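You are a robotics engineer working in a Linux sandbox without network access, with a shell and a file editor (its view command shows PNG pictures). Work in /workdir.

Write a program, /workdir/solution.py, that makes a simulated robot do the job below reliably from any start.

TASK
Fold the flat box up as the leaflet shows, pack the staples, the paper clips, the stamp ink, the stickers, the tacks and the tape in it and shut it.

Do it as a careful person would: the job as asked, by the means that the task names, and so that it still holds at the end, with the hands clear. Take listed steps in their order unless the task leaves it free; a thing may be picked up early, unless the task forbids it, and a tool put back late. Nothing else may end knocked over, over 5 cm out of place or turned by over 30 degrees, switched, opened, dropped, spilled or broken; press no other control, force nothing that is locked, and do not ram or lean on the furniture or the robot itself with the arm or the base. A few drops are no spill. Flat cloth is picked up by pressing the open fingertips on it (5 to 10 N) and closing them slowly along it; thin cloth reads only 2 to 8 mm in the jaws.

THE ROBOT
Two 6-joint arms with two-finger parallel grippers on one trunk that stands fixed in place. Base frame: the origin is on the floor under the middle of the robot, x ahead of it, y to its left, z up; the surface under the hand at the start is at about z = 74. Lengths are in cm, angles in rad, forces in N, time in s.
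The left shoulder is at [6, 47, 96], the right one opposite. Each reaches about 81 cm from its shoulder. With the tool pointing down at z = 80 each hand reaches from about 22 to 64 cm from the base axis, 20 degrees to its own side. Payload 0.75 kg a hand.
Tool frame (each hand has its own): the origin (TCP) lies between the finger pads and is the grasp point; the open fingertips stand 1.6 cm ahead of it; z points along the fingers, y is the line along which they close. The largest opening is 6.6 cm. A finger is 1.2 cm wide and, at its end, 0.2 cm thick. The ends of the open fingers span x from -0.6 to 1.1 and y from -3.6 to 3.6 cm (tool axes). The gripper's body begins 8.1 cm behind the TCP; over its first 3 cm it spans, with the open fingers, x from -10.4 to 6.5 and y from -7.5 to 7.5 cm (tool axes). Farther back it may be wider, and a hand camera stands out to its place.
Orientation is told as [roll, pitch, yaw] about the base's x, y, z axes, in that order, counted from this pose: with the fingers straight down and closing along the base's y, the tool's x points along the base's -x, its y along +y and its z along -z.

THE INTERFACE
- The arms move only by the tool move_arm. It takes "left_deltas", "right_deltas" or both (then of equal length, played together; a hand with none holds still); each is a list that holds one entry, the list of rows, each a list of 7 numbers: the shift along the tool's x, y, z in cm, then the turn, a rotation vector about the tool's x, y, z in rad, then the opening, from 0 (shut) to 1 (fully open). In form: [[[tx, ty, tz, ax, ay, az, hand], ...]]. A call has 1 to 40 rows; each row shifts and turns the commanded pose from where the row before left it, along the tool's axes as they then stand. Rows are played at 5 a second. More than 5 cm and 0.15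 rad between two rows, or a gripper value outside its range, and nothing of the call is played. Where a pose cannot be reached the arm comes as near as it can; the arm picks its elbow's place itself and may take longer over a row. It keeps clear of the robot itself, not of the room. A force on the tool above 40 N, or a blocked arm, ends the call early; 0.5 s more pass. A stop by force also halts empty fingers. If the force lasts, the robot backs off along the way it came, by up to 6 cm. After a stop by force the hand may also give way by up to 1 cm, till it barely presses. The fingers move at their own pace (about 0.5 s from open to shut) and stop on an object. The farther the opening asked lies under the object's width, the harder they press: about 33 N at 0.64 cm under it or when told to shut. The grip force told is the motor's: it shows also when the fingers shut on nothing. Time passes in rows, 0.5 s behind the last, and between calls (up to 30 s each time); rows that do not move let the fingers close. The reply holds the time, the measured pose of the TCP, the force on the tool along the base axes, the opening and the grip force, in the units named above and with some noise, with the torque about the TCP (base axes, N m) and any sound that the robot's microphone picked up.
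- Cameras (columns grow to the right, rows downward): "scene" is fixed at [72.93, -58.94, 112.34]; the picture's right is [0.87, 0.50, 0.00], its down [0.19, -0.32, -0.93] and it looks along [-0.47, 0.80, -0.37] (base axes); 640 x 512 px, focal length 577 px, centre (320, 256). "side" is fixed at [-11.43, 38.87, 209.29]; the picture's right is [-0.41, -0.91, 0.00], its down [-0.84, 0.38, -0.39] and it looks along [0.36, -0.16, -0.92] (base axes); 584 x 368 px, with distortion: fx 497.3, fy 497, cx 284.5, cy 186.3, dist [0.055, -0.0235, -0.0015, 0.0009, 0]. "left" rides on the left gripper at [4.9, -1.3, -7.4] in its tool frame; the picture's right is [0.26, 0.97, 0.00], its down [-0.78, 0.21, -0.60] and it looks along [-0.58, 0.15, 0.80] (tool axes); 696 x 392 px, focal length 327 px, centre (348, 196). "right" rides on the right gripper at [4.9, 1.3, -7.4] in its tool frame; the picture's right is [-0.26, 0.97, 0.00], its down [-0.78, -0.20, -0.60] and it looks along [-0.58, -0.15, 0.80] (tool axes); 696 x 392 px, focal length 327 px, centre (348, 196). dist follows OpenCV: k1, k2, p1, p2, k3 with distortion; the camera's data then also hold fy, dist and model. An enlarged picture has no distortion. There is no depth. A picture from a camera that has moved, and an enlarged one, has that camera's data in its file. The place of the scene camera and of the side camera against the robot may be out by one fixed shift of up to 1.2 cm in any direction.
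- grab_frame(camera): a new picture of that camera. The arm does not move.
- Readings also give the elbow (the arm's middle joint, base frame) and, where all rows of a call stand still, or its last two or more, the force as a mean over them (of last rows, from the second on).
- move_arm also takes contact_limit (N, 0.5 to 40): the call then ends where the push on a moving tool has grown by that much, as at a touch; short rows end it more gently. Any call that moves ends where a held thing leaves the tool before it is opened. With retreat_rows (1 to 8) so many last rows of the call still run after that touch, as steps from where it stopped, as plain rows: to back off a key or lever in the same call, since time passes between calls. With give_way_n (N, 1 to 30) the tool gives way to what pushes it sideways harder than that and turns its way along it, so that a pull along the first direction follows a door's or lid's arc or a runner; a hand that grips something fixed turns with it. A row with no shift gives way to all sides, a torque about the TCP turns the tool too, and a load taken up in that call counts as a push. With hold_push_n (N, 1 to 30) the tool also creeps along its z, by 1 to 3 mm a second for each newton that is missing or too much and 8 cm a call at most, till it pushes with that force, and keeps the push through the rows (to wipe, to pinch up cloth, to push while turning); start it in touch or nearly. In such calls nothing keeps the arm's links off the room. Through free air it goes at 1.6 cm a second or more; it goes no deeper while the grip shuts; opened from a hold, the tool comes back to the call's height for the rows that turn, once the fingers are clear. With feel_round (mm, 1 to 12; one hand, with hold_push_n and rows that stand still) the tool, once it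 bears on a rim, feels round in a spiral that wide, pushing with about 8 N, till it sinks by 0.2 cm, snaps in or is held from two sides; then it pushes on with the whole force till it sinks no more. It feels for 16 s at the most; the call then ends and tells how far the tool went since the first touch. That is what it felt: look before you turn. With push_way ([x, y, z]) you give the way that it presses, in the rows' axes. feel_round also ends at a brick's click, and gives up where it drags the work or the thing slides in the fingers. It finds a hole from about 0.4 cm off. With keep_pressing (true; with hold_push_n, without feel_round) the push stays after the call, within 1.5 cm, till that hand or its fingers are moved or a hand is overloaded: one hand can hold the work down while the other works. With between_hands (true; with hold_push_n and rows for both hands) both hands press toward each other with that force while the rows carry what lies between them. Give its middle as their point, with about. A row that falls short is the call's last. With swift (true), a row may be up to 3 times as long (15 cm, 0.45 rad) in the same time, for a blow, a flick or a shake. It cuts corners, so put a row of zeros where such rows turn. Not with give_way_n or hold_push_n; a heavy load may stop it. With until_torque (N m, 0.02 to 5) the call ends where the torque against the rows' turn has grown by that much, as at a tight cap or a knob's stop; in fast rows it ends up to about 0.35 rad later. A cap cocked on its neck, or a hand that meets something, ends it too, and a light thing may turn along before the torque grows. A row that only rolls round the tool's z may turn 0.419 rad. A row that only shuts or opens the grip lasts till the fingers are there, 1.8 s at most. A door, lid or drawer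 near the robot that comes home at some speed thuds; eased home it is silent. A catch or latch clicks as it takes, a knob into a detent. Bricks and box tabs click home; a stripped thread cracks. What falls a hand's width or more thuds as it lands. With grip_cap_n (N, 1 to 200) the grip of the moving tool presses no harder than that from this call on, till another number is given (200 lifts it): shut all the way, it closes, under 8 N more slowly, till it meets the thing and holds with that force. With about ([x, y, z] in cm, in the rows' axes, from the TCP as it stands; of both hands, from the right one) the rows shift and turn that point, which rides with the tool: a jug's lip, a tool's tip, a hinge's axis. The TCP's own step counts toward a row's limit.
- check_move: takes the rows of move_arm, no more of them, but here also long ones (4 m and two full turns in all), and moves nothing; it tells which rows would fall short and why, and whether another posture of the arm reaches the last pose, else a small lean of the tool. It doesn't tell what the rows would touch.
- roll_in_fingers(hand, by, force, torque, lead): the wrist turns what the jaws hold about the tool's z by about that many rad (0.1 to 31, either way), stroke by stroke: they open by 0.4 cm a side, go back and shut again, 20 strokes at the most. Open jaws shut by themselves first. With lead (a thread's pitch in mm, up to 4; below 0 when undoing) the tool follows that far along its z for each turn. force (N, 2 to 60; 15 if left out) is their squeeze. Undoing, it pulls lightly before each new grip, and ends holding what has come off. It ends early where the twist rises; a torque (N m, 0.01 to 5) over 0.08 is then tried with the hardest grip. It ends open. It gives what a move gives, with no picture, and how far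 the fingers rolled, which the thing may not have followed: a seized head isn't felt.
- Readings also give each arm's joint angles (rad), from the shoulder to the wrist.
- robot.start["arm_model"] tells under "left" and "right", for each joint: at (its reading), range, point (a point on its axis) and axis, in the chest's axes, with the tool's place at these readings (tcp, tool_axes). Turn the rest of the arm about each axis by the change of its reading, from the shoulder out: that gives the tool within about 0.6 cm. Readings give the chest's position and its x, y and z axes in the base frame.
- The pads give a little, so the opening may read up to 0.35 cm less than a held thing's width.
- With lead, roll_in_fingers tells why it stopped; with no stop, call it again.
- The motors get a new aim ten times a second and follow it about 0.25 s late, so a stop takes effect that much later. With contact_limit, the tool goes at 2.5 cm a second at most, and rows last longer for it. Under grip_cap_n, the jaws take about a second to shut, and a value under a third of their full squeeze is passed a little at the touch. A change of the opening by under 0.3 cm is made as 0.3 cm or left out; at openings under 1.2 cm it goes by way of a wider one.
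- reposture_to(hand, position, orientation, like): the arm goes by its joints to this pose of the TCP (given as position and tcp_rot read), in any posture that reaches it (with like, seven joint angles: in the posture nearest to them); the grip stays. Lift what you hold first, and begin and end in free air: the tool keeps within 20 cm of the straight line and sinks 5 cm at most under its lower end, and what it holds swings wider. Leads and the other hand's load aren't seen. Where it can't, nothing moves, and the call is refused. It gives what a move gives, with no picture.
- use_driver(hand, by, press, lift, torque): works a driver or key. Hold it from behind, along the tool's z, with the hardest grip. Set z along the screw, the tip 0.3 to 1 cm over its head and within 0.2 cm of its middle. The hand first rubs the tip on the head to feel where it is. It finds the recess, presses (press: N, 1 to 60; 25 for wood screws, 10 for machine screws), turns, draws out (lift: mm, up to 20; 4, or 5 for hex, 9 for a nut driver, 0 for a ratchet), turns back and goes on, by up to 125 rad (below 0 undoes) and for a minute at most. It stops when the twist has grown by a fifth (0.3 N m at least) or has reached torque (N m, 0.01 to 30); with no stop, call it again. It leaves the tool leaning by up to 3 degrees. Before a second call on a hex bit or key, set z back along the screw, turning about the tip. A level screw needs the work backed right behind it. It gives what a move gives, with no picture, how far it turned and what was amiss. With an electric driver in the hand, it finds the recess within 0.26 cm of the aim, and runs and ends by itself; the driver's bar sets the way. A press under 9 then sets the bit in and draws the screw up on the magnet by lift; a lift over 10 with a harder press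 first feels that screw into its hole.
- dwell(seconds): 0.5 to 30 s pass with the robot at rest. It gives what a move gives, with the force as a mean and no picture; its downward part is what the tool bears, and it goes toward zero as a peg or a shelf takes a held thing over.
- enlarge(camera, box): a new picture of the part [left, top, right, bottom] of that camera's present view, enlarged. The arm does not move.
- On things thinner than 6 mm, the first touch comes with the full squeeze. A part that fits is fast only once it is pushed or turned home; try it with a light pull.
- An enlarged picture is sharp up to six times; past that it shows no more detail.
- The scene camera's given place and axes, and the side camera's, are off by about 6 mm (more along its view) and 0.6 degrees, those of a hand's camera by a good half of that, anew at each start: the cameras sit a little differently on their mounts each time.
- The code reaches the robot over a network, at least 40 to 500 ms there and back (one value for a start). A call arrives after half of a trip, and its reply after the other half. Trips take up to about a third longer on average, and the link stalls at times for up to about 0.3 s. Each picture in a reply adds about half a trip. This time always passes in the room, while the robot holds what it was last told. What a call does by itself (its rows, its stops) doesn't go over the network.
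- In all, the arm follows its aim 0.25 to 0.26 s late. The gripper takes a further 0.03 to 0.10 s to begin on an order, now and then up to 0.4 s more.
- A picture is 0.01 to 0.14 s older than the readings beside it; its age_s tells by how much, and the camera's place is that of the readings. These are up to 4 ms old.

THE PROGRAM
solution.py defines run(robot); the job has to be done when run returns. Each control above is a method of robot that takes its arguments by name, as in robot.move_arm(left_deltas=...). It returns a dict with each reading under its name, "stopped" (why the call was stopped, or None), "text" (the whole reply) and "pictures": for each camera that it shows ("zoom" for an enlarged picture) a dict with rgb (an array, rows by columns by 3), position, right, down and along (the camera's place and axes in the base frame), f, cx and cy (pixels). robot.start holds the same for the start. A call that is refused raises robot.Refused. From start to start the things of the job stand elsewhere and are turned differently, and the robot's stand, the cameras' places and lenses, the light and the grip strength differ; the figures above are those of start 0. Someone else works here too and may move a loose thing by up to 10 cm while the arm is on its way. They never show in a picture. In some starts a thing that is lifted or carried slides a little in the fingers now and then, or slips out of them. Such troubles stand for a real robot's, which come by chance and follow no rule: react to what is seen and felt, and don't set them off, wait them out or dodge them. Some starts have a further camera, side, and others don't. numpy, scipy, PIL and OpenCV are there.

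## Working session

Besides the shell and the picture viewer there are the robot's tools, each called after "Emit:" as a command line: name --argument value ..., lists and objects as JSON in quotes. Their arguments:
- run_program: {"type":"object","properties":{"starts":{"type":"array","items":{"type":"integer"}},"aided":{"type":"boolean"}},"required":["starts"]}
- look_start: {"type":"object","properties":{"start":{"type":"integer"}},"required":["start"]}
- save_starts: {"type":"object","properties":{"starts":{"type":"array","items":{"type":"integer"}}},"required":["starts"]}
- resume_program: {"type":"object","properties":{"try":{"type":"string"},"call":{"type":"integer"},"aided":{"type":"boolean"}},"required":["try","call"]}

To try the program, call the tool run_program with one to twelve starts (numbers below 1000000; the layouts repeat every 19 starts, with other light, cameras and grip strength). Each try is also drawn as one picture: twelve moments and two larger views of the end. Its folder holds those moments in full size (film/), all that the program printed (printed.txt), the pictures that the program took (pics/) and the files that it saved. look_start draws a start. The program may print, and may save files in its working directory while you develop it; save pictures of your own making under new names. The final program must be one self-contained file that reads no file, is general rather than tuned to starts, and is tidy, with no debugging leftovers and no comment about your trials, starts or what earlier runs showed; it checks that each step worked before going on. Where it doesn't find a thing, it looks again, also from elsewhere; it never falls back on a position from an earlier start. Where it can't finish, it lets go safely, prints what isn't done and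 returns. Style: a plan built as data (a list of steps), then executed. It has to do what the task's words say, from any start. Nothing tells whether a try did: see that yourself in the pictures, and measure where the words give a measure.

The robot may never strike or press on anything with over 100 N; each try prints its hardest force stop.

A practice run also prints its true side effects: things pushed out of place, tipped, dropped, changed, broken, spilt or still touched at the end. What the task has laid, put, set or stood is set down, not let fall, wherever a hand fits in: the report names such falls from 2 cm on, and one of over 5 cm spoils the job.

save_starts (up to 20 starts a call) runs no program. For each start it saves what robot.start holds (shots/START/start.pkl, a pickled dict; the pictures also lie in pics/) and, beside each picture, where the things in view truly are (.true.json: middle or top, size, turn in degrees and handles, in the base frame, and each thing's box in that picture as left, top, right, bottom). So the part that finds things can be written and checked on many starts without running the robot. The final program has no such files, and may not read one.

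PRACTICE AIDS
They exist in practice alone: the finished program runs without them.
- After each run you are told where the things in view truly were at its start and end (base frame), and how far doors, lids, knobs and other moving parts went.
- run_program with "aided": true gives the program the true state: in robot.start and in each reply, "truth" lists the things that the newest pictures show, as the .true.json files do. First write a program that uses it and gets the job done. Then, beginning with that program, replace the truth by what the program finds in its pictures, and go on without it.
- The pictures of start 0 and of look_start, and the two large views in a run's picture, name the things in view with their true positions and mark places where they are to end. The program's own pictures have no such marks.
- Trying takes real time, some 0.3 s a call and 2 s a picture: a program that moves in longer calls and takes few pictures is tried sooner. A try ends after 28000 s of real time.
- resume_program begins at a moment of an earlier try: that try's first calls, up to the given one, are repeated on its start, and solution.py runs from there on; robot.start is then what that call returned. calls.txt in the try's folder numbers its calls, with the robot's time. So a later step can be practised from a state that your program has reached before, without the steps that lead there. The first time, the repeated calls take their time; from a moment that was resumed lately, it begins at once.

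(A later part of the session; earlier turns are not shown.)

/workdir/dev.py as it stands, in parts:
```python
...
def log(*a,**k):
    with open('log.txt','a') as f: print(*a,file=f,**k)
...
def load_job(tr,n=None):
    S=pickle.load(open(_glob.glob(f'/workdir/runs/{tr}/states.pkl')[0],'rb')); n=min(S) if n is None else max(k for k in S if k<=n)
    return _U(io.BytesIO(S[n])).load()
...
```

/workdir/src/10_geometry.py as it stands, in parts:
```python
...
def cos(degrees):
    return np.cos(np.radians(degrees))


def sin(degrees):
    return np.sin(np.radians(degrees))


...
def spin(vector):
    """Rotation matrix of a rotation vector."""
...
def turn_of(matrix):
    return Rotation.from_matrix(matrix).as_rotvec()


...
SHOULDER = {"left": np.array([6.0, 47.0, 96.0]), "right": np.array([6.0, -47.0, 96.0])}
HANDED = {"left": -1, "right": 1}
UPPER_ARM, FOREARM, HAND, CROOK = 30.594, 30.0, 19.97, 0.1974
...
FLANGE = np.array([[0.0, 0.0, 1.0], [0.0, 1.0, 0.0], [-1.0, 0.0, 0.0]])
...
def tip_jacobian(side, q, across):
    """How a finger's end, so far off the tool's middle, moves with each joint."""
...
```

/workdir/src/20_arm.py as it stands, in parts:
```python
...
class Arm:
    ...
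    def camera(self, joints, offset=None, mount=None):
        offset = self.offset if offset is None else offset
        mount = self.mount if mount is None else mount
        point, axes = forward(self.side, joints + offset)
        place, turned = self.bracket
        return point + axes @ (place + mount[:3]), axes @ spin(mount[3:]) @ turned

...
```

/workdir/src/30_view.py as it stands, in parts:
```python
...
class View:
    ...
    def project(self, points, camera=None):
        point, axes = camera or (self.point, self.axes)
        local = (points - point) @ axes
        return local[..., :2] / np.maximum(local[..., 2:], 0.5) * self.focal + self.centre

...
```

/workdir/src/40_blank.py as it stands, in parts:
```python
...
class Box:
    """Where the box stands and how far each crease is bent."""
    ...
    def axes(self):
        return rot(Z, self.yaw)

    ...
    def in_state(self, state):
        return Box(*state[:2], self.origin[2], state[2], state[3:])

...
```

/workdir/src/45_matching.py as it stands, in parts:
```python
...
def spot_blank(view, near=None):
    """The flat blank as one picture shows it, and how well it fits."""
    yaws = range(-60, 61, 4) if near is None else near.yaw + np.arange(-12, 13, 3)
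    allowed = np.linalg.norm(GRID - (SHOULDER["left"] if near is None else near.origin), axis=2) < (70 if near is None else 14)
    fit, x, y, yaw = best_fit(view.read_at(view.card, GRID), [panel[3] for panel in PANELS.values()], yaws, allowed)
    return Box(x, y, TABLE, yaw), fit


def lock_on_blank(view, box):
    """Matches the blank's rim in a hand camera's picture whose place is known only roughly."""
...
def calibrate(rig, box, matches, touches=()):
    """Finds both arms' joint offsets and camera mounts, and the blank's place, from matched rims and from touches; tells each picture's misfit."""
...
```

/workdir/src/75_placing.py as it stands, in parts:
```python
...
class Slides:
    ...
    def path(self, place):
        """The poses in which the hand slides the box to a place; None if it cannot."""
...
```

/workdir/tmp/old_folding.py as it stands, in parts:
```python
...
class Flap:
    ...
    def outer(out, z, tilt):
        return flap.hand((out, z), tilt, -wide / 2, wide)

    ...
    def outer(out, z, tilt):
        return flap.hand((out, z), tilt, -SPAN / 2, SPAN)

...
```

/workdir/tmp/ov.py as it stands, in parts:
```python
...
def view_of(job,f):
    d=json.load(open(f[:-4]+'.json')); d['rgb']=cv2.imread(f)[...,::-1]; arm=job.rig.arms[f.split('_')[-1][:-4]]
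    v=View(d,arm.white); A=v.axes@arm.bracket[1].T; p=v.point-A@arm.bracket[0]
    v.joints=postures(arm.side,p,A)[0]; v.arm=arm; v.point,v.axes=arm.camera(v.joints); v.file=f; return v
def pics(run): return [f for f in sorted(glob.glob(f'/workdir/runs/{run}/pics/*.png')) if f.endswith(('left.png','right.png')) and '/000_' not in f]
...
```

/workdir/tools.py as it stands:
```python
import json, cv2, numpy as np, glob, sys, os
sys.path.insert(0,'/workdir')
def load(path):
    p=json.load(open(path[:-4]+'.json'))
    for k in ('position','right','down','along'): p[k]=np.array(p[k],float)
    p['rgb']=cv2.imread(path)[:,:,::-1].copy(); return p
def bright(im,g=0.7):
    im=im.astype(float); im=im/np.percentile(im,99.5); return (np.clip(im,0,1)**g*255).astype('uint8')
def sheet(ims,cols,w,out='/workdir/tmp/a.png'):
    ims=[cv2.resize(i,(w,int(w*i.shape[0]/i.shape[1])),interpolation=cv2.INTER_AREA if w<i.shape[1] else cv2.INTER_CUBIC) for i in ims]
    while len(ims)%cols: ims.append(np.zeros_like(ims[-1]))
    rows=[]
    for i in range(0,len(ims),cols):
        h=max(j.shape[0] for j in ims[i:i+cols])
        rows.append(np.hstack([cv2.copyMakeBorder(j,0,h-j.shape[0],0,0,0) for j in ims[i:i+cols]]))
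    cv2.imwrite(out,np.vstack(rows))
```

View /workdir/tmp/a.png

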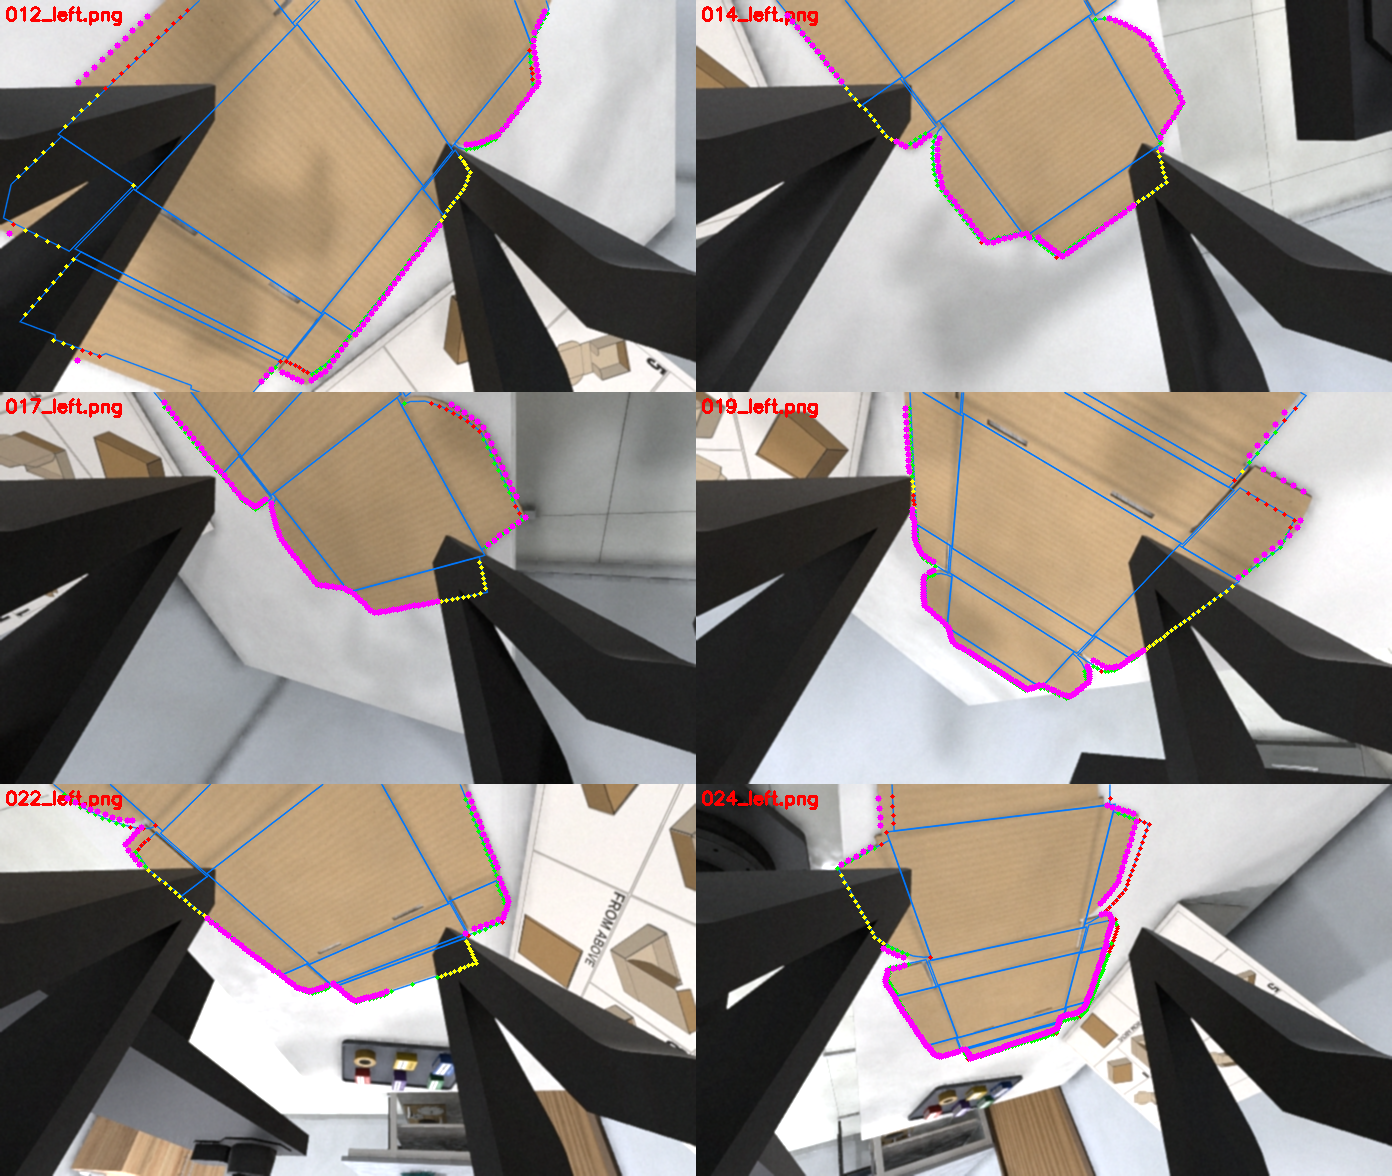

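```bash
cd /workdir && cat > tmp/q3.py <<'E'
import sys; sys.path[:0]=['/workdir/tmp']
from ov import *
run=sys.argv[1]
for n in (0,34,44): print(n,load_job(run,n)[4].get('flat box'))
job,plan,idx,K,T=load_job(run,90); 
for a in (job.left,job.right): a.offset=np.zeros(6); a.mount=np.zeros(6); a.white=None
P=pics(run)
def vo(f):
    v=view_of(job,f); v.arm.white=v.white; return v
V=[vo(f) for f in P[:2]]
box=Box(*T['flat box']['centre'][:2],74,T['flat box']['yaw'])
for f in P[2:14]:
    view=vo(f); b,fit=spot_blank(view,box); rim,px,nr=lock_on_blank(view,b)
    pts=box.origin+rim@box.axes.T
    r=least_squares(lambda x:((view.project(pts,(view.point+x[:3],spin(x[3:])@view.axes))-px)*nr).sum(1),np.zeros(6))
    print(f[-13:],view.joints,'shift',r.x[:3],'turn(deg)',np.degrees(r.x[3:]),'own',np.degrees(view.axes.T@r.x[3:]),np.abs(r.fun).mean().round(2),json.load(open(f[:-4]+'.json'))['age_s'])
E
python3 tmp/q3.py 130_start108; python3 tmp/q3.py 130_start110; cat runs/130_start108/calls.txt | head -24
```

```text
0 {'name': 'flat box', 'centre': [52.1, 32.0, 74.1], 'size': [20.3, 17.3, 0.3], 'yaw': 21.0, 'tilt': 0, 'foot_top_z': [74.0, 74.3]}
34 {'name': 'flat box', 'centre': [52.1, 32.0, 74.1], 'size': [20.3, 17.3, 0.3], 'yaw': 21.0, 'tilt': 0, 'foot_top_z': [74.0, 74.3]}
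44 {'name': 'flat box', 'centre': [52.1, 32.0, 74.1], 'size': [20.3, 17.3, 0.3], 'yaw': 21.0, 'tilt': 0, 'foot_top_z': [74.0, 74.3]}
/012_left.png [ 0.61  0.65  1.14 -0.41  1.8  -0.02] shift [1.21 1.13 0.23] turn(deg) [-1.46  3.58  3.4 ] own [ 3.86 -2.32 -2.5 ] 0.11 0.026
/014_left.png [-0.24  0.5   1.02  0.29  1.9   0.9 ] shift [-0.04  0.96  0.56] turn(deg) [-4.01  1.69  0.7 ] own [4.36 0.68 0.  ] 0.17 0.022
/017_left.png [ 0.39 -0.64  2.54 -0.32  0.73  1.51] shift [ 0.82  0.92 -0.18] turn(deg) [-2.62  4.19  4.35] own [ 1.4  6.2 -1.7] 0.14 0.019
/019_left.png [ 0.77  1.05  0.43 -0.57  1.73  2.7 ] shift [ 0.37  1.66 -0.77] turn(deg) [-1.82  4.59  2.61] own [-2.45  4.45  2.32] 0.19 0.026
/022_left.png [-0.02  0.93  0.36  0.18  1.95 -2.03] shift [-0.33  0.4  -0.51] turn(deg) [-3.84  1.93 -0.14] own [-4.18 -0.93 -0.43] 0.14 0.034
/024_left.png [-0.9  -0.1   2.19  0.51  1.   -2.71] shift [1.85 0.34 1.09] turn(deg) [-3.49 -3.63  2.85] own [-3.33  4.69 -0.65] 0.16 0.051
028_right.png [ 1.05  0.66  1.04 -0.29  1.03 -0.37] shift [-0.05 -0.64  0.39] turn(deg) [-0.39  1.63 -0.17] own [0.97 0.86 1.09] 0.13 0.048
031_right.png [ 1.05  0.95  0.67 -0.31  1.09 -0.37] shift [ 0.01 -0.62  0.34] turn(deg) [-0.4   1.69 -0.04] own [0.98 1.   1.03] 0.14 0.02
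033_right.png [ 0.9   1.06  0.3   0.03  1.28 -1.11] shift [ 0.06 -0.91  0.26] turn(deg) [0.09 1.56 0.95] own [-0.58  1.49  0.88] 0.17 0.049
035_right.png [ 0.81  0.99  0.61  0.1   1.04 -1.23] shift [ 0.06 -0.88  0.27] turn(deg) [0.36 1.57 0.62] own [-0.72  1.13  1.09] 0.17 0.031
038_right.png [ 0.77  0.71  0.98  0.12  0.96 -1.3 ] shift [ 0.04 -0.89  0.38] turn(deg) [0.4  1.61 0.44] own [-0.72  1.    1.2 ] 0.16 0.027
040_right.png [ 1.04  0.78  0.79 -0.02  1.06  1.  ] shift [ 0.41 -0.3   0.98] turn(deg) [-0.68  1.46  0.12] own [ 1.24 -0.99 -0.32] 0.14 0.046
0 {'name': 'flat box', 'centre': [31.6, 28.4, 74.1], 'size': [20.3, 17.3, 0.3], 'yaw': -8.0, 'tilt': 0, 'foot_top_z': [74.0, 74.3]}
34 {'name': 'flat box', 'centre': [31.6, 28.4, 74.1], 'size': [20.3, 17.3, 0.3], 'yaw': -8.0, 'tilt': 0, 'foot_top_z': [74.0, 74.3]}
44 {'name': 'flat box', 'centre': [31.6, 28.4, 74.1], 'size': [20.3, 17.3, 0.3], 'yaw': -8.0, 'tilt': 0, 'foot_top_z': [74.0, 74.3]}
/011_left.png [ 0.12 -0.02  1.87  0.48  1.66  0.18] shift [-0.2  -0.5   0.66] turn(deg) [ 1.87 -0.84  1.49] own [-1.88  1.43 -0.93] 0.18 0.092
/014_left.png [-0.47 -0.24  2.27  0.51  1.16  1.4 ] shift [0.46 0.3  0.57] turn(deg) [1.74 0.84 1.45] own [-1.64 -0.24 -1.75] 0.17 0.105
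/017_left.png [0.65 1.   0.59 0.35 1.97 2.83] shift [ 0.55 -0.19  0.47] turn(deg) [ 0.84 -1.83  1.64] own [ 1.42  0.16 -2.17] 0.22 0.103
/019_left.png [ 1.59 -0.46  2.42 -0.51  1.27  2.74] shift [-0.56 -1.18  1.01] turn(deg) [-1.87 -0.5   0.4 ] own [ 1.23 -0.02 -1.55] 0.15 0.112
/022_left.png [ 1.44  0.45  1.25 -0.19  1.87  0.85] shift [-0.9  -0.87  0.36] turn(deg) [-1.62 -1.88  0.68] own [-1.74  0.17 -1.88] 0.14 0.12
/025_left.png [-0.45  0.51  1.24  0.05  1.93 -2.1 ] shift [-0.54  0.65  0.87] turn(deg) [ 2.12 -0.56  1.23] own [ 1.21  2.07 -0.74] 0.19 0.1
029_right.png [1.17 0.23 1.68 0.28 0.8  0.45] shift [ 0.17 -0.31  0.25] turn(deg) [ 0.34  0.23 -0.2 ] own [-0.01  0.13  0.44] 0.2 0.101
031_right.png [ 1.33  0.44  1.24 -0.08  1.22  0.3 ] shift [ 0.23 -0.3   0.18] turn(deg) [0.31 0.98 0.47] own [0.48 0.93 0.42] 0.16 0.101
034_right.png [1.01 0.71 0.72 0.4  1.58 0.55] shift [ 0.25 -0.36  0.35] turn(deg) [1.08 0.45 0.69] own [ 0.46  1.28 -0.04] 0.22 0.095
036_right.png [ 1.4   0.65  1.11 -0.44  1.2  -0.58] shift [ 0.25 -0.26 -0.08] turn(deg) [0.04 0.94 0.76] own [-0.6   1.05  0.1 ] 0.14 0.092
039_right.png [ 1.    0.94  0.53  0.2   1.56 -1.07] shift [ 0.29 -0.1   0.13] turn(deg) [1.36 0.48 0.77] own [-1.39  0.72 -0.47] 0.22 0.102
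041_right.png [ 1.18  0.18  1.81 -0.13  0.66 -0.78] shift [ 0.22 -0.29  0.12] turn(deg) [0.61 0.4  0.05] own [-0.64  0.01  0.35] 0.19 0.112
1 2.2 s move_arm
2 3.1 s reposture_to
3 3.2 s grab_frame
4 8.0 s move_arm
5 8.9 s reposture_to
6 9.1 s grab_frame
7 9.4 s grab_frame
8 12.1 s move_arm
9 14.9 s move_arm
10 15.0 s grab_frame
11 19.3 s move_arm
12 19.5 s grab_frame
13 22.3 s move_arm
14 22.5 s grab_frame
15 26.0 s move_arm
16 26.2 s grab_frame
17 34.7 s move_arm
18 34.9 s grab_frame
19 38.4 s move_arm
20 38.6 s grab_frame
21 42.8 s move_arm
22 46.5 s move_arm
23 46.7 s grab_frame
24 48.5 s move_arm
```

```bash
cd /workdir && cat > tmp/q4.py <<'E'
import sys; sys.path[:0]=['/workdir/tmp']
from ov import *
def data(run):
    job,plan,idx,K,T=load_job(run,90); T=load_job(run,0)[4]
    for a in (job.left,job.right): a.offset=np.zeros(6); a.mount=np.zeros(6); a.white=None
    P=pics(run)
    def vo(f):
        v=view_of(job,f); v.arm.white=v.white; return v
    V=[vo(f) for f in P[:2]]
    box=Box(*T['flat box']['centre'][:2],74,T['flat box']['yaw']); M=[]
    for f in P[2:14]:
        view=vo(f); b,fit=spot_blank(view,box); rim=lock_on_blank(view,b)
        if len(rim[0])>25: M.append((view,rim))
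    return job,box,M
if __name__=='__main__':
  np.set_printoptions(precision=3)
  for run in sys.argv[1:]:
    job,box,M=data(run); arm=job.left; M=[m for m in M if m[0].arm is arm]
    def gaps(x,per):
        return [((v.project(box.origin+r@box.axes.T,arm.camera(v.joints,x[:6]+d,x[6:12]))-p)*n).sum(1) for (v,(r,p,n)),d in zip(M,per)]
    sp=np.r_[0.02, 0.015, 0.015, 0.05, 0.05, 0.05, 0.3, 0.25, 0.4, [0.006] * 3]
    r=least_squares(lambda x:np.r_[np.concatenate(gaps(x,np.zeros((len(M),6))))*0.3,x/sp],np.zeros(12),x_scale=sp)
    print(run,r.x,[np.abs(g).mean().round(2) for g in gaps(r.x,np.zeros((len(M),6)))])
    ps=np.array([0.003,0.003,0.003,0.01,0.01,0.01])
    r=least_squares(lambda x:np.r_[np.concatenate(gaps(x,x[12:].reshape(-1,6)))*0.3,x[:12]/sp,(x[12:].reshape(-1,6)/ps).ravel()],np.zeros(12+6*len(M)))
    print(r.x[:12])
    for (v,_),d,g in zip(M,r.x[12:].reshape(-1,6),gaps(r.x,r.x[12:].reshape(-1,6))): print('  ',np.round(v.joints,2),d,np.abs(g).mean().round(2))
E
python3 tmp/q4.py 130_start108 130_start110 130_start96; grep -h misfits runs/130_*/log.txt runs/128_*/log.txt | cut -c1-110
```

```text
130_start108 [-0.049 -0.014 -0.032  0.084  0.067 -0.019 -0.247  0.746  1.453 -0.011 -0.001 -0.002] [np.float64(3.88), np.float64(1.36), np.float64(3.4), np.float64(3.29), np.float64(4.82), np.float64(2.34)]
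[-0.032  0.013 -0.042  0.07   0.062 -0.005 -0.337  0.499  0.756 -0.006  0.002 -0.001]
   [ 0.61  0.65  1.14 -0.41  1.8  -0.02] [-0.    -0.    -0.    -0.013 -0.003 -0.002] 0.29
   [-0.24  0.5   1.02  0.29  1.9   0.9 ] [-0.001 -0.002 -0.001  0.001  0.001  0.008] 0.28
   [ 0.39 -0.64  2.54 -0.32  0.73  1.51] [-0.002  0.004  0.003  0.003  0.007  0.002] 0.74
   [ 0.77  1.05  0.43 -0.57  1.73  2.7 ] [ 0.001  0.     0.    -0.009  0.    -0.009] 0.43
   [-0.02  0.93  0.36  0.18  1.95 -2.03] [-0.     0.001  0.001 -0.003  0.007 -0.   ] 0.17
   [-0.9  -0.1   2.19  0.51  1.   -2.71] [ 0.001 -0.003 -0.004  0.022 -0.01   0.002] 0.48
130_start110 [ 0.011 -0.013  0.023 -0.018 -0.035  0.038  0.001 -0.443 -1.011  0.003  0.003  0.001] [np.float64(0.75), np.float64(1.26), np.float64(1.4), np.float64(0.93), np.float64(0.48), np.float64(1.17)]
[ 0.009  0.    -0.006 -0.018 -0.015  0.037  0.185 -0.379 -0.526 -0.002 -0.001  0.   ]
   [ 0.12 -0.02  1.87  0.48  1.66  0.18] [ 0.    -0.001 -0.001  0.002  0.003  0.006] 0.28
   [-0.47 -0.24  2.27  0.51  1.16  1.4 ] [-0.001 -0.001 -0.001 -0.013  0.003  0.007] 0.39
   [0.65 1.   0.59 0.35 1.97 2.83] [ 0.002  0.002  0.001  0.004 -0.003 -0.001] 0.46
   [ 1.59 -0.46  2.42 -0.51  1.27  2.74] [ 0.001  0.    -0.     0.006 -0.003 -0.004] 0.31
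   [ 1.44  0.45  1.25 -0.19  1.87  0.85] [ 0.001  0.    -0.001  0.004 -0.005 -0.004] 0.24
   [-0.45  0.51  1.24  0.05  1.93 -2.1 ] [-0.002  0.001  0.001 -0.006  0.005 -0.003] 0.42
130_start96 [-0.001 -0.     0.013  0.002 -0.03  -0.018  0.211  0.132 -0.763  0.006  0.016 -0.   ] [np.float64(1.0), np.float64(1.79), np.float64(2.67), np.float64(0.68), np.float64(1.49), np.float64(0.83)]
[ 0.005 -0.001  0.007 -0.003 -0.025 -0.01   0.411 -0.004 -0.303  0.002  0.002 -0.   ]
   [-0.11 -0.3   2.12  0.42  1.46 -0.16] [ 0.001 -0.001  0.    -0.002  0.003 -0.001] 0.26
   [ 0.81  0.45  1.11 -0.11  2.04 -0.25] [ 0.001  0.001  0.001  0.008  0.005 -0.001] 0.19
   [-0.49  0.75  0.98  0.43  1.87  1.56] [ 0.     0.002  0.002 -0.009  0.    -0.002] 0.38
   [ 0.29 -0.76  2.45 -0.05  0.86  2.52] [ 0.    -0.001 -0.001  0.001  0.002 -0.002] 0.23
   [ 1.45 -0.03  2.02 -0.54  1.18  2.67] [ 0.    -0.001 -0.001  0.007 -0.006  0.005] 0.21
   [-1.11 -0.06  2.13  0.55  1.19 -2.85] [-0.002 -0.001 -0.002 -0.005 -0.006 -0.001] 0.24
#0 find flat box/0 misfits [0.69 0.59 0.62 0.34 0.92 0.47 0.43 0.56 0.27 0.39 0.43 0.55] [97, 137, 91, 186, 12
#0 find flat box/0 misfits [0.93 0.72 0.39 0.21 0.31 0.73 0.66 0.29 0.32] [103, 153, 199, 148, 150, 182, 178, 
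#0 find flat box/0 misfits [0.36 0.44 0.33 0.19 0.15 0.32 0.27 0.39 0.4  0.37 0.67 0.67] [107, 58, 72, 101, 11
#0 find flat box/0 misfits [0.35 0.28 0.45 0.34 0.32 0.56 0.82 1.1  0.38 0.2  0.51 0.46] [106, 90, 87, 148, 14
#0 find flat box/0 misfits [0.23 0.28 0.37 0.42 0.5  0.37 0.21 0.73 0.41 0.73 0.37 0.34] [111, 79, 114, 88, 37
#0 find flat box/0 misfits [0.53 0.38 0.51 0.64 0.4  0.45 0.38 0.35 1.25 0.55 0.29 0.51] [102, 100, 98, 130, 1
#0 find flat box/0 misfits [0.28 0.28 0.26 0.32 0.28 0.23 0.52 0.62 0.48 0.38 0.37 0.33] [120, 106, 127, 91, 1
#0 find flat box/0 misfits [0.27 0.18 0.42 0.33 0.27 0.24 0.27 0.17 0.31 0.25 0.46 0.24] [71, 48, 43, 143, 80,
#0 find flat box/0 misfits [0.39 0.52 0.87 0.34 0.42 0.4  0.35 0.29 0.29 0.35 0.33 0.26] [130, 100, 104, 130, 
#0 find flat box/0 misfits [0.21 0.52 0.4  0.56 0.34 0.32 0.46 0.3  0.53 0.33 0.47 0.58] [128, 106, 152, 97, 1
#0 find flat box/0 misfits [0.33 0.64 0.35 0.6  0.44 0.34 0.37 0.49 0.58 0.33 0.65 0.47] [110, 90, 98, 51, 73,
#0 find flat box/0 misfits [0.23 0.28 0.17 0.49 0.17 0.21 0.35 0.37 0.34 0.34 0.17 0.23] [78, 83, 117, 37, 92,
#0 find flat box/0 misfits [0.38 0.23 0.42 0.28 0.27 0.46 0.47 0.24 0.49 0.27 0.34 0.31] [85, 122, 75, 92, 177
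#0 find flat box/0 misfits [0.32 0.34 0.38 0.27 0.66 0.25 0.33 0.7  0.55 0.33 0.36 0.48] [101, 97, 122, 153, 7
#0 find flat box/0 misfits [0.34 0.35 0.56 0.41 0.22 0.32 0.23 0.45 0.32 0.26 0.49] [56, 52, 45, 140, 76, 111,
#0 find flat box/0 misfits [0.49 0.76 0.45 0.47 0.63 0.38 0.56 0.27 0.51 0.56 0.64 0.24] [109, 84, 163, 127, 1
#0 find flat box/0 misfits [0.26 0.34 0.2  0.33 0.33 0.36 0.43 0.37 0.33 0.37] [104, 116, 111, 95, 75, 63, 101
#0 find flat box/0 misfits [0.38 0.61 0.43 0.43 0.28 0.38 0.45 0.66 0.48 0.41 0.83 0.54] [114, 90, 105, 107, 1
#0 find flat box/0 misfits [0.45 0.33 0.42 0.39 0.36 0.33 0.4  0.39 0.4  0.33 0.57 0.85] [69, 140, 94, 80, 159
#0 find flat box/0 misfits [0.34 0.25 0.24 0.52 0.27 0.32 0.35 0.56 0.43 0.51 0.86 0.42] [108, 128, 73, 51, 10
#0 find flat box/0 misfits [0.42 0.28 0.51 0.31 0.27 0.51 0.72 0.86 0.58 0.35] [118, 101, 93, 92, 152, 179, 12
#0 find flat box/0 misfits [0.36 0.31 0.47 0.52 0.52 0.47 0.28 0.27 0.42 0.25 0.24] [54, 54, 43, 135, 77, 75, 
#0 find flat box/0 misfits [0.6  0.93 0.48 0.65 0.56 0.33 0.29 0.5  0.59 0.61 0.51 0.39] [122, 91, 90, 175, 76
#0 find flat box/0 misfits [0.37 0.44 0.45 0.47 0.52 0.34 0.57 0.22 0.31 0.55 0.87 0.22] [108, 127, 97, 182, 1
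```

```bash
cd /workdir && cat src/10_geometry.py | sed -n 1,125p
```

```text
import re
from contextlib import suppress
from itertools import product

import cv2
import numpy as np
from scipy.ndimage import grey_erosion
from scipy.optimize import least_squares
from scipy.spatial import ConvexHull
from scipy.spatial.transform import Rotation

# ---------------------------------------------------------------- geometry

X, Y, Z = np.eye(3)
DOWN = np.diag([-1.0, 1.0, -1.0])


def cos(degrees):
    return np.cos(np.radians(degrees))


def sin(degrees):
    return np.sin(np.radians(degrees))


def unit(v):
    v = np.asarray(v, float)
    return v / np.linalg.norm(v)


def spin(vector):
    """Rotation matrix of a rotation vector."""
    x, y, z = vector
    angle = (x * x + y * y + z * z) ** 0.5
    if angle < 1e-9:
        return np.eye(3)
    k = np.array([[0, -z, y], [z, 0, -x], [-y, x, 0]]) / angle
    return np.eye(3) + np.sin(angle) * k + (1 - np.cos(angle)) * k @ k


def rot(axis, degrees):
    return spin(unit(axis) * np.radians(degrees))


def turn_of(matrix):
    return Rotation.from_matrix(matrix).as_rotvec()


def frame(along, across):
    """Tool axes with the fingers pointing along one way and closing across another."""
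    z = unit(along)
    y = unit(across - z * np.dot(across, z))
    return np.column_stack([np.cross(y, z), y, z])


def climb(score, start, steps, finest):
    """Walks uphill from a start, in ever smaller steps, down to a share of the first ones."""
    here, size = np.array(start, float), 1.0
    best = score(here)
    while size >= finest:
        before = best
        for step in np.diag(steps)[np.flatnonzero(steps)] * size:
            for there in (here + step, here - step):
                value = score(there)
                if value > best:
                    here, best = there, value
                    break
        size *= 1.0 if best > before else 0.5
    return here, best


# ---------------------------------------------------------------- the arms' kinematics

SHOULDER = {"left": np.array([6.0, 47.0, 96.0]), "right": np.array([6.0, -47.0, 96.0])}
HANDED = {"left": -1, "right": 1}
UPPER_ARM, FOREARM, HAND, CROOK = 30.594, 30.0, 19.97, 0.1974
LOWEST = np.array([-3.054, -1.815, 0.035, -3.054, -1.833, -3.054])
HIGHEST = np.array([3.054, 1.222, 3.107, 3.054, 2.199, 3.054])
FLANGE = np.array([[0.0, 0.0, 1.0], [0.0, 1.0, 0.0], [-1.0, 0.0, 0.0]])
STIFFNESS = np.array([50.0, 300.0, 170.0, 40.0, 100.0, 10.0])
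TIP_X, TIP_Z, SPAN = 0.38, 1.55, 6.6


def links(side, q):
    """Tool point, tool axes, elbow and wrist at the joint angles q."""
    s = HANDED[side]
    axes = spin(Z * s * q[0]) @ spin(Y * q[1])
    elbow = SHOULDER[side] + axes @ [6.0, 0.0, 30.0]
    axes = axes @ spin(Y * (q[2] - np.pi / 2))
    wrist = elbow + axes[:, 0] * FOREARM
    axes = axes @ spin(X * s * q[3]) @ spin(Y * q[4]) @ spin(X * s * q[5]) @ FLANGE
    return wrist + HAND * axes[:, 2], axes, elbow, wrist


def forward(side, q):
    return links(side, q)[:2]


def tip_jacobian(side, q, across):
    """How a finger's end, so far off the tool's middle, moves with each joint."""
    def end(angles):
        point, axes = forward(side, angles)
        return point + axes @ [TIP_X, across, TIP_Z]

    return np.column_stack([(end(q + step) - end(q)) / 1e-4 for step in np.eye(6) * 1e-4])


def postures(side, point, axes):
    """Both sets of joint angles that give a tool pose; none where it is too far."""
    s = HANDED[side]
    w = point - HAND * axes[:, 2] - SHOULDER[side]
    far = np.linalg.norm(w)
    if not 5 < far < UPPER_ARM + FOREARM - 0.02:
        return []
    waist = np.arctan2(w[1], w[0])
    lift = np.arccos(w[2] / far) - np.arccos((UPPER_ARM ** 2 + far ** 2 - FOREARM ** 2) / (2 * UPPER_ARM * far))
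    bend = np.pi - np.arccos((UPPER_ARM ** 2 + FOREARM ** 2 - far ** 2) / (2 * UPPER_ARM * FOREARM))
    m = (spin(Z * waist) @ spin(Y * (lift + bend - np.pi / 2))).T @ axes @ FLANGE.T
    pitch = np.arccos(np.clip(m[0, 0], -1, 1))
    return [np.array([s * waist, lift - CROOK, bend + CROOK, s * np.arctan2(k * m[1, 0], -k * m[2, 0]),
                      k * pitch, s * np.arctan2(k * m[0, 1], k * m[0, 2])]) for k in (1, -1)]


def nearest_posture(side, point, axes, like):
    found = postures(side, point, axes)
```

```bash
cd /workdir && cat > tmp/q5.py <<'E'
import sys; sys.path[:0]=['/workdir/tmp']
from q4 import *
out=[]
for run in sys.argv[2:]:
    try: job,box,M=data(run)
    except Exception as e: print(run,e); continue
    for v,(r,p,n) in M:
        pts=box.origin+r@box.axes.T
        f=lambda x:((v.project(pts,(v.point+x[:3],spin(x[3:])@v.axes))-p)*n).sum(1)
        s=least_squares(f,np.zeros(6))
        out.append(dict(run=run,side=v.arm.side,q=v.joints,bracket=v.arm.bracket,point=v.point+s.x[:3],axes=spin(s.x[3:])@v.axes,R=np.linalg.cholesky(s.jac.T@s.jac).T,n=len(r),res=np.abs(s.fun).mean(),box=(box.origin,box.yaw),file=v.file))
pickle.dump(out,open(sys.argv[1],'wb'))
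E
cd runs; A=$(ls -d 130_* 121_* | tr '\n' ' '); B=$(ls -d 128_* 120_* 119_* 118_* 2>/dev/null| tr '\n' ' '); cd ..; echo $A $B; (OMP_NUM_THREADS=1 python3 tmp/q5.py tmp/posesA.pkl $A &  OMP_NUM_THREADS=1 python3 tmp/q5.py tmp/posesB.pkl $B; wait)
```

```text
121_start15 121_start16 121_start17 121_start20 121_start30 121_start40 121_start41 121_start45 121_start51 121_start56 130_start106 130_start108 130_start110 130_start111 130_start112 130_start114 130_start122 130_start140 130_start96 130_start97 130_start98 130_start99 118_start18 119_start1 119_start10 119_start12 119_start21 119_start22 119_start26 119_start32 119_start37 119_start4 119_start5 119_start6 119_start8 120_start21 128_start100 128_start101 128_start102 128_start103 128_start104 128_start105 128_start107 128_start109 128_start113 128_start121 128_start132 128_start95
130_start140 list index out of range
118_start18 list index out of range
119_start21 list index out of range
120_start21 max() iterable argument is empty
```

```bash
cd /workdir && cat > tmp/q6.py <<'E'
import sys; sys.path[:0]=['/workdir/tmp']
from ov import *
np.set_printoptions(precision=3)
D=[d for f in 'AB' for d in pickle.load(open(f'/workdir/tmp/poses{f}.pkl','rb')) if d['res']<0.3 and d['n']>40]
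G={}
for d in D: G.setdefault((d['run'],d['side']),[]).append(d)
def chain(side,q,P):
    s=HANDED[side]; q=q+P['off']+P['gain']*(q-[0,0.3,1.4,0,1.4,0])+P['sin']*np.sin(q)+P['cos']*np.cos(q); t=P['tilt'].reshape(7,3); l=P['len'].reshape(4,3)
    A=spin(t[0])@spin(Z*s*q[0])@spin(t[1])@spin(Y*q[1]); e=SHOULDER[side]+l[0]+A@([6.,0,30]+l[1])
    A=A@spin(t[2])@spin(Y*(q[2]-np.pi/2)); w=e+A@([FOREARM,0,0]+l[2])
    A=A@spin(t[3])@spin(X*s*q[3])@spin(t[4])@spin(Y*q[4])@spin(t[5])@spin(X*s*q[5])@spin(t[6])@FLANGE
    return w+A@([0,0,HAND]+l[3]),A
SZ=dict(off=6,gain=6,sin=6,cos=6,tilt=21,len=12,mount=6,box=4)
def pred(d,x):
    P={};i=0
    for k,n in SZ.items(): P[k]=x[i:i+n]; i+=n
    p,A=chain(d['side'],d['q'],P); p,A=p+A@(d['bracket'][0]+P['mount'][:3]),A@spin(P['mount'][3:])@d['bracket'][1]
    R=spin(Z*P['box'][3]); p=d['box'][0]+R@(p-d['box'][0])+P['box'][:3]; A=R@A
    return np.r_[p-d['point'],turn_of(A@d['axes'].T)]
N=sum(SZ.values())
def grav(d):
    q=d['q']; J=tip_jacobian(d['side'],q,0)[2]
    return J/10
for d in D:
    d['r']=pred(d,np.zeros(N)); d['J']=np.column_stack([(pred(d,e*1e-4)-d['r'])/1e-4 for e in np.eye(N)]); d['g']=grav(d)
pickle.dump((G,SZ),open('/workdir/tmp/lin.pkl','wb'))
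print(len(D),len(G))
E
OMP_NUM_THREADS=1 python3 tmp/q6.py; cat > tmp/q7.py <<'E'
import pickle,numpy as np
from scipy.optimize import minimize
np.set_printoptions(precision=4,suppress=True,linewidth=200)
G,SZ=pickle.load(open('/workdir/tmp/lin.pkl','rb'))
G={k:v for k,v in G.items() if len(v)>=4}
IDX={};i=0
for k,n in SZ.items(): IDX[k]=np.arange(i,i+n); i+=n
# features: name -> function(d) -> 6 x k
F={}
for j in range(6):
    F[f'off{j}']=lambda d,j=j:d['J'][:,[IDX['off'][j]]]
    F[f'gain{j}']=lambda d,j=j:d['J'][:,[IDX['gain'][j]]]
    F[f'ecc{j}']=lambda d,j=j:d['J'][:,[IDX['sin'][j],IDX['cos'][j]]]
    F[f'ecc2_{j}']=lambda d,j=j:d['J'][:,[IDX['off'][j]]]*np.array([np.sin(2*d['q'][j]),np.cos(2*d['q'][j])])
    F[f'grav{j}']=lambda d,j=j:d['J'][:,[IDX['off'][j]]]*d['g'][j]
    F[f'gsign{j}']=lambda d,j=j:d['J'][:,[IDX['off'][j]]]*np.tanh(d['g'][j]*10)
for j in range(7): F[f'tilt{j}']=lambda d,j=j:d['J'][:,IDX['tilt'][3*j:3*j+3]]
for j in range(4): F[f'len{j}']=lambda d,j=j:d['J'][:,IDX['len'][3*j:3*j+3]]
F['mountp']=lambda d:d['J'][:,IDX['mount'][:3]]; F['mountr']=lambda d:d['J'][:,IDX['mount'][3:]]
F['boxp']=lambda d:d['J'][:,IDX['box'][:3]]; F['boxr']=lambda d:d['J'][:,IDX['box'][3:]]
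from scipy.linalg import block_diag
S=[]
for k,v in G.items():
    K={n:(lambda M:M@M.T)(np.vstack([f(d) for d in v])) for n,f in F.items()}
    for j in range(6): K[f'noise{j}']=block_diag(*[np.outer(d['J'][:,j],d['J'][:,j]) for d in v])
    K['pix']=block_diag(*[np.linalg.inv(d['R'].T@d['R']) for d in v])
    S.append((k,np.concatenate([d['r'] for d in v]),K))
def nll(names,ls):
    t=0; g=np.zeros(len(names))
    for k,r,K in S:
        C=sum(K[n]*np.exp(2*l) for n,l in zip(names,ls)); Ci=np.linalg.inv(C); a=Ci@r
        t+=0.5*(r@a+np.linalg.slogdet(C)[1]); W=Ci-np.outer(a,a)
        g+=[np.sum(W*K[n])*np.exp(2*l) for n,l in zip(names,ls)]
    return t,g
def fit(names):
    x0=np.log([0.3 if n in('pix','mountp','boxp') or n.startswith('len') else 0.02 if n.startswith('off') else 0.004 for n in names])
    r=minimize(lambda l:nll(names,l),x0,jac=True,method='L-BFGS-B',bounds=[(-10,2)]*len(names)); return r.fun,np.exp(r.x)
base=[f'off{j}' for j in range(6)]+['mountp','mountr','boxp','boxr','pix']+[f'noise{j}' for j in range(6)]
if __name__=='__main__':
    f0,s=fit(base); print(len(S),f0,dict(zip(base,s.round(4))))
    for fam,n in (('gain',6),('ecc',6),('ecc2_',6),('grav',6),('gsign',6),('tilt',7),('len',4)):
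        names=base+[f'{fam}{j}' for j in range(n)]; f,s=fit(names); print(fam,round(f-f0,1),s[len(base):],'noise',s[10:17])
E
OMP_NUM_THREADS=1 python3 tmp/q7.py
```

```text
511 88
88 -8130.27897262751 {'off0': np.float64(0.0123), 'off1': np.float64(0.0032), 'off2': np.float64(0.0052), 'off3': np.float64(0.0384), 'off4': np.float64(0.023), 'off5': np.float64(0.0426), 'mountp': np.float64(0.3123), 'mountr': np.float64(0.0038), 'boxp': np.float64(0.3352), 'boxr': np.float64(0.0032), 'pix': np.float64(1.6303), 'noise0': np.float64(0.0005), 'noise1': np.float64(0.0011), 'noise2': np.float64(0.0028), 'noise3': np.float64(0.0016), 'noise4': np.float64(0.001), 'noise5': np.float64(0.0)}
gain -33.6 [0.0007 0.0001 0.0014 0.0037 0.     0.    ] noise [1.6051 0.0005 0.0012 0.0026 0.0012 0.0009 0.    ]
ecc -34.3 [0.0007 0.     0.0021 0.0038 0.     0.    ] noise [1.6056 0.0005 0.0012 0.0024 0.0012 0.0009 0.    ]
ecc2_ -29.3 [0.0001 0.0003 0.0015 0.002  0.0001 0.    ] noise [1.6077 0.0006 0.0012 0.0023 0.0012 0.0009 0.    ]
grav -28.0 [0.004  0.0005 0.     0.0019 0.     0.0003] noise [1.6075 0.0006 0.0012 0.0027 0.0013 0.001  0.    ]
gsign -14.8 [0.004  0.0029 0.0045 0.0012 0.     0.    ] noise [1.6142 0.0005 0.0012 0.0028 0.0014 0.0009 0.    ]
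tilt -140.2 [0.0039 0.0002 0.0011 0.0007 0.0019 0.     0.0027] noise [1.5239 0.0003 0.001  0.0024 0.     0.0007 0.    ]
len -8.3 [0.2371 0.0331 0.0579 0.2181] noise [1.6165 0.0005 0.0011 0.0028 0.0016 0.0007 0.    ]
```

```bash
cd /workdir && cat > tmp/q8.py <<'E'
import sys; sys.path[:0]=['/workdir/tmp']
from q7 import *
def chi(names,s):
    out=[]
    for k,r,K in S:
        C=sum(K[n]*x**2 for n,x in zip(names,s)); out.append((r@np.linalg.solve(C,r)/len(r),k))
    return sorted(out)[::-1]
for extra in ([],['tilt0'],['tilt0','tilt4'],['tilt0','tilt2','tilt3','tilt4','tilt6'],['tilt0','tilt2','tilt4','tilt6','gain3','gain2','grav0','gsign1','gsign2','len0','len3','len2']):
    names=base+extra; f,s=fit(names); print(extra,round(f,1),s[10:],[(round(c,1),k[0][4:]+k[1][0]) for c,k in chi(names,s)[:7]])
k=('130_start108','left'); v=G[k]; _,r,K=[x for x in S if x[0]==k][0]
C=sum(K[n]*x**2 for n,x in zip(names,s)); a=np.linalg.solve(C,r)
for n,x in zip(names,s):
    if n in F: print(n,-x**2*np.vstack([F[n](d) for d in v]).T@a)
    elif n!='pix': j=int(n[-1]); print(n,np.array([-x**2*d['J'][:,j]@a[6*i:6*i+6] for i,d in enumerate(v)]))
E
OMP_NUM_THREADS=1 python3 tmp/q8.py
```

```text
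[] -8130.3 [1.6303 0.0005 0.0011 0.0028 0.0016 0.001  0.    ] [(np.float64(16.4), 'start114r'), (np.float64(7.3), 'start108l'), (np.float64(5.3), 'start113r'), (np.float64(3.2), 'start104r'), (np.float64(2.9), 'start5l'), (np.float64(2.0), 'start132r'), (np.float64(1.8), 'start37r')]
['tilt0'] -8218.6 [1.5454 0.0004 0.0012 0.0025 0.0011 0.0008 0.     0.0041] [(np.float64(18.2), 'start114r'), (np.float64(8.2), 'start108l'), (np.float64(5.2), 'start113r'), (np.float64(3.6), 'start104r'), (np.float64(3.2), 'start5l'), (np.float64(2.2), 'start132r'), (np.float64(1.9), 'start37r')]
['tilt0', 'tilt4'] -8257.9 [1.5436 0.0005 0.0011 0.0024 0.     0.0008 0.     0.0041 0.0019] [(np.float64(18.2), 'start114r'), (np.float64(7.1), 'start108l'), (np.float64(5.5), 'start113r'), (np.float64(3.8), 'start104r'), (np.float64(3.2), 'start5l'), (np.float64(2.2), 'start132r'), (np.float64(1.9), 'start37r')]
['tilt0', 'tilt2', 'tilt3', 'tilt4', 'tilt6'] -8270.5 [1.524  0.0003 0.001  0.0024 0.     0.0007 0.     0.0039 0.0011 0.0006 0.0019 0.0028] [(np.float64(18.7), 'start114r'), (np.float64(6.4), 'start108l'), (np.float64(5.6), 'start113r'), (np.float64(4.0), 'start104r'), (np.float64(3.3), 'start5l'), (np.float64(2.3), 'start132r'), (np.float64(2.0), 'start37r')]
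['tilt0', 'tilt2', 'tilt4', 'tilt6', 'gain3', 'gain2', 'grav0', 'gsign1', 'gsign2', 'len0', 'len3', 'len2'] -8281.9 [1.5161 0.0004 0.001  0.0023 0.     0.0005 0.     0.0037 0.0008 0.002  0.0028 0.0026 0.0011 0.004  0.003  0.0038 0.2305 0.2176 0.0503] [(np.float64(19.0), 'start114r'), (np.float64(6.3), 'start108l'), (np.float64(5.8), 'start113r'), (np.float64(4.1), 'start104r'), (np.float64(3.3), 'start5l'), (np.float64(2.2), 'start132r'), (np.float64(2.0), 'start37r')]
off0 [-0.0224]
off1 [0.0009]
off2 [-0.0088]
off3 [0.0821]
off4 [0.0533]
off5 [0.01]
mountp [-0.1694  0.2783  0.1653]
mountr [-0.0016  0.0006 -0.0001]
boxp [ 0.296   0.2192 -0.0731]
boxr [-0.0013]
noise0 [ 0.0001 -0.0003 -0.0001  0.0002  0.0001 -0.0001]
noise1 [-0.0002  0.0002  0.0006 -0.0019  0.0029 -0.0012]
noise2 [-0.006   0.0039  0.0037 -0.0045  0.0117 -0.0115]
noise3 [-0. -0.  0. -0. -0.  0.]
noise4 [-0.0004  0.0001  0.0001  0.      0.0004 -0.0003]
noise5 [-0.  0.  0. -0. -0.  0.]
tilt0 [ 0.0092 -0.0022  0.0023]
tilt2 [ 0.0014 -0.0004  0.0023]
tilt4 [-0.0002  0.0004 -0.0095]
tilt6 [-0.      0.0006  0.0034]
gain3 [0.0071]
gain2 [-0.0027]
grav0 [0.]
gsign1 [-0.0021]
gsign2 [0.0073]
len0 [ 0.296   0.2192 -0.0731]
len3 [-0.1694  0.2783  0.1653]
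len2 [-0.0035  0.0265  0.0953]
```

```bash
cd /workdir && cat > tmp/q9.py <<'E'
import sys; sys.path[:0]=['/workdir/tmp']
from q7 import *
names=base+['tilt0','tilt4']; f,s=fit(names)
for k in [('130_start108','left'),('130_start114','right'),('128_start113','right'),('128_start104','right'),('119_start5','left')]:
    v=G[k]; _,r,K=[x for x in S if x[0]==k][0]; C=sum(K[n]*x**2 for n,x in zip(names,s)); print(k,len(v),round(r@np.linalg.solve(C,r)))
    out=[]
    for n in F:
        M=np.vstack([F[n](d) for d in v]); C2=C+M@M.T*(3 if 'len' in n or n.endswith('p') else 0.05)**2; a=np.linalg.solve(C2,r); out.append((round(r@a),n,-(3 if 'len' in n or n.endswith('p') else 0.05)**2*M.T@a))
    for i,d in enumerate(v):
        keep=np.delete(np.arange(len(r)),np.arange(6*i,6*i+6)); out.append((round(r[keep]@np.linalg.solve(C[np.ix_(keep,keep)],r[keep])),'drop '+d['file'][-13:],d['q'].round(2)))
    for o in sorted(out,key=lambda o:o[0])[:5]: print('   ',o)
E
OMP_NUM_THREADS=1 python3 tmp/q9.py
```

```text
('130_start108', 'left') 6 254
    (119, 'drop /022_left.png', array([-0.02,  0.93,  0.36,  0.18,  1.95, -2.03]))
    (134, 'drop /024_left.png', array([-0.9 , -0.1 ,  2.19,  0.51,  1.  , -2.71]))
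    (162, 'tilt2', array([ 0.0024, -0.0271,  0.0156]))
    (185, 'ecc2_2', array([0.0092, 0.014 ]))
    (189, 'len2', array([-0.4242,  0.119 ,  1.2935]))
('130_start114', 'right') 6 656
    (20, 'drop 033_right.png', array([ 1.22,  1.1 ,  0.43, -0.02,  1.34,  0.17]))
    (564, 'drop 036_right.png', array([ 1.31,  1.06,  0.55, -0.36,  1.26, -0.76]))
    (593, 'drop 041_right.png', array([ 1.41,  0.97,  0.42, -0.15,  1.25,  1.37]))
    (623, 'len1', array([ 0.8845, -0.716 , -0.5311]))
    (626, 'drop 031_right.png', array([ 0.86,  0.62,  1.07,  0.51,  1.3 , -0.33]))
('128_start113', 'right') 5 165
    (75, 'drop 039_right.png', array([ 0.57,  0.68,  1.02,  0.39,  1.55, -0.53]))
    (97, 'drop 036_right.png', array([0.98, 1.02, 0.33, 0.19, 1.4 , 0.46]))
    (125, 'ecc2_2', array([ 0.0267, -0.0099]))
    (132, 'ecc2_4', array([-0.042 ,  0.0419]))
    (133, 'tilt0', array([ 0.0151,  0.0236, -0.0277]))
('128_start104', 'right') 5 113
    (21, 'drop 032_right.png', array([ 1.48,  1.02,  0.34, -0.26,  1.37,  1.37]))
    (46, 'ecc2_2', array([ 0.0168, -0.0197]))
    (50, 'ecc2', array([ 0.027 , -0.0232]))
    (55, 'gain2', array([0.0325]))
    (67, 'drop 029_right.png', array([ 1.4 ,  0.52,  1.23, -0.2 ,  0.94,  1.42]))
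('119_start5', 'left') 6 117
    (14, 'drop /017_left.png', array([ 1.25,  0.87,  0.71, -0.34,  1.92,  0.67]))
    (101, 'drop /020_left.png', array([0.37, 0.89, 0.52, 0.53, 1.98, 2.05]))
    (107, 'drop /012_left.png', array([ 1.04, -0.41,  2.54, -0.63,  1.22, -0.34]))
    (108, 'drop /014_left.png', array([-0.28,  0.47,  1.31,  0.05,  1.85, -1.88]))
    (110, 'ecc1', array([ 0.0068, -0.0052]))
```

```bash
cd /workdir && cat > tmp/q10.py <<'E'
import sys; sys.path[:0]=['/workdir/tmp']
from q4 import *
from itertools import combinations
np.set_printoptions(precision=3)
run='130_start108'
job,box,M=data(run); arm=job.left; L=[m for m in M if m[0].arm is arm]; R=[m for m in M if m[0].arm is not arm]
X_=[]
for f in pics(run)[18:30]:
    v=view_of(job,f); b,fit=spot_blank(v,box); rim=lock_on_blank(v,b); X_.append((v,rim))
def mis(ms,b): return np.array([np.abs(((v.project(b.origin+r@b.axes.T,v.arm.camera(v.joints))-p)*n).sum(1)).mean() for v,(r,p,n) in ms]).round(1)
for keep in ([0,1,2,3],[0,1,2,3,4],[0,1,2,3,5],[0,1,2,3,4,5],[1,3,5]):
    for a in (job.left,job.right): a.offset=np.zeros(6); a.mount=np.zeros(6)
    b=box.in_state(box.state); t=time.time(); calibrate(job.rig,b,[L[i] for i in keep]+R)
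    print(keep,round(time.time()-t,1),arm.offset,arm.mount[:3],b.origin,'\n   ',mis(L,b),mis(X_,b))
for a in (job.left,job.right): a.offset=np.zeros(6); a.mount=np.zeros(6)
b=box.in_state(box.state); calibrate(job.rig,b,L+X_+R); print(arm.offset,arm.mount[:3],b.origin,'\n   ',mis(L,b),mis(X_,b))
E
OMP_NUM_THREADS=1 python3 tmp/q10.py
```

```text
[0, 1, 2, 3] 0.4 [-0.039 -0.008  0.001  0.071  0.045 -0.003] [-0.426  0.675  0.438] [51.429 32.346 73.925] 
    [0.2 0.2 0.3 0.3 5.8 8.4] [2.7 4.  2.  3.  2.  2.9 2.8 3.9 2.1 3.  2.  2.9]
[0, 1, 2, 3, 4] 0.5 [-0.027 -0.012 -0.01   0.063  0.067  0.009] [-0.494  0.668  0.141] [51.28  32.034 74.864] 
    [ 1.2  0.9  0.9  1.   1.6 13.1] [2.9 2.8 2.8 2.7 2.8 2.8 2.9 2.5 2.8 2.6 2.8 2.6]
[0, 1, 2, 3, 5] 0.5 [-0.058 -0.009 -0.006  0.086  0.045 -0.03 ] [0.021 0.985 0.93 ] [51.462 32.472 73.476] 
    [ 1.4  1.1  0.7  1.3 10.2  0.6] [ 9.4 11.4  6.5  8.4  6.5  8.4  9.2 11.5  6.5  8.5  6.4  8.6]
[0, 1, 2, 3, 4, 5] 0.5 [-0.051 -0.009 -0.02   0.086  0.068 -0.007] [-0.203  0.852  0.696] [51.353 32.01  74.015] 
    [2.7 1.3 1.  1.6 5.5 1.5] [7.8 9.  3.9 5.4 3.9 5.2 7.7 9.6 4.  5.3 3.9 5.4]
[1, 3, 5] 0.5 [-0.061 -0.015 -0.006  0.085  0.047 -0.031] [0.183 1.497 1.031] [51.495 32.479 73.525] 
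    [ 3.6  1.1  1.6  0.6 10.6  0.4] [11.6 13.8  7.6  9.1  7.5  9.1 11.3 13.8  7.5  9.2  7.5  9.3]
[-0.039 -0.001 -0.006  0.08   0.046  0.018] [-0.174  0.521  1.148] [51.564 31.868 73.326] 
    [2.  0.5 1.3 2.3 5.7 2.8] [1.1 0.3 0.6 0.8 0.5 0.7 1.1 0.6 0.6 0.6 0.5 0.6]
```

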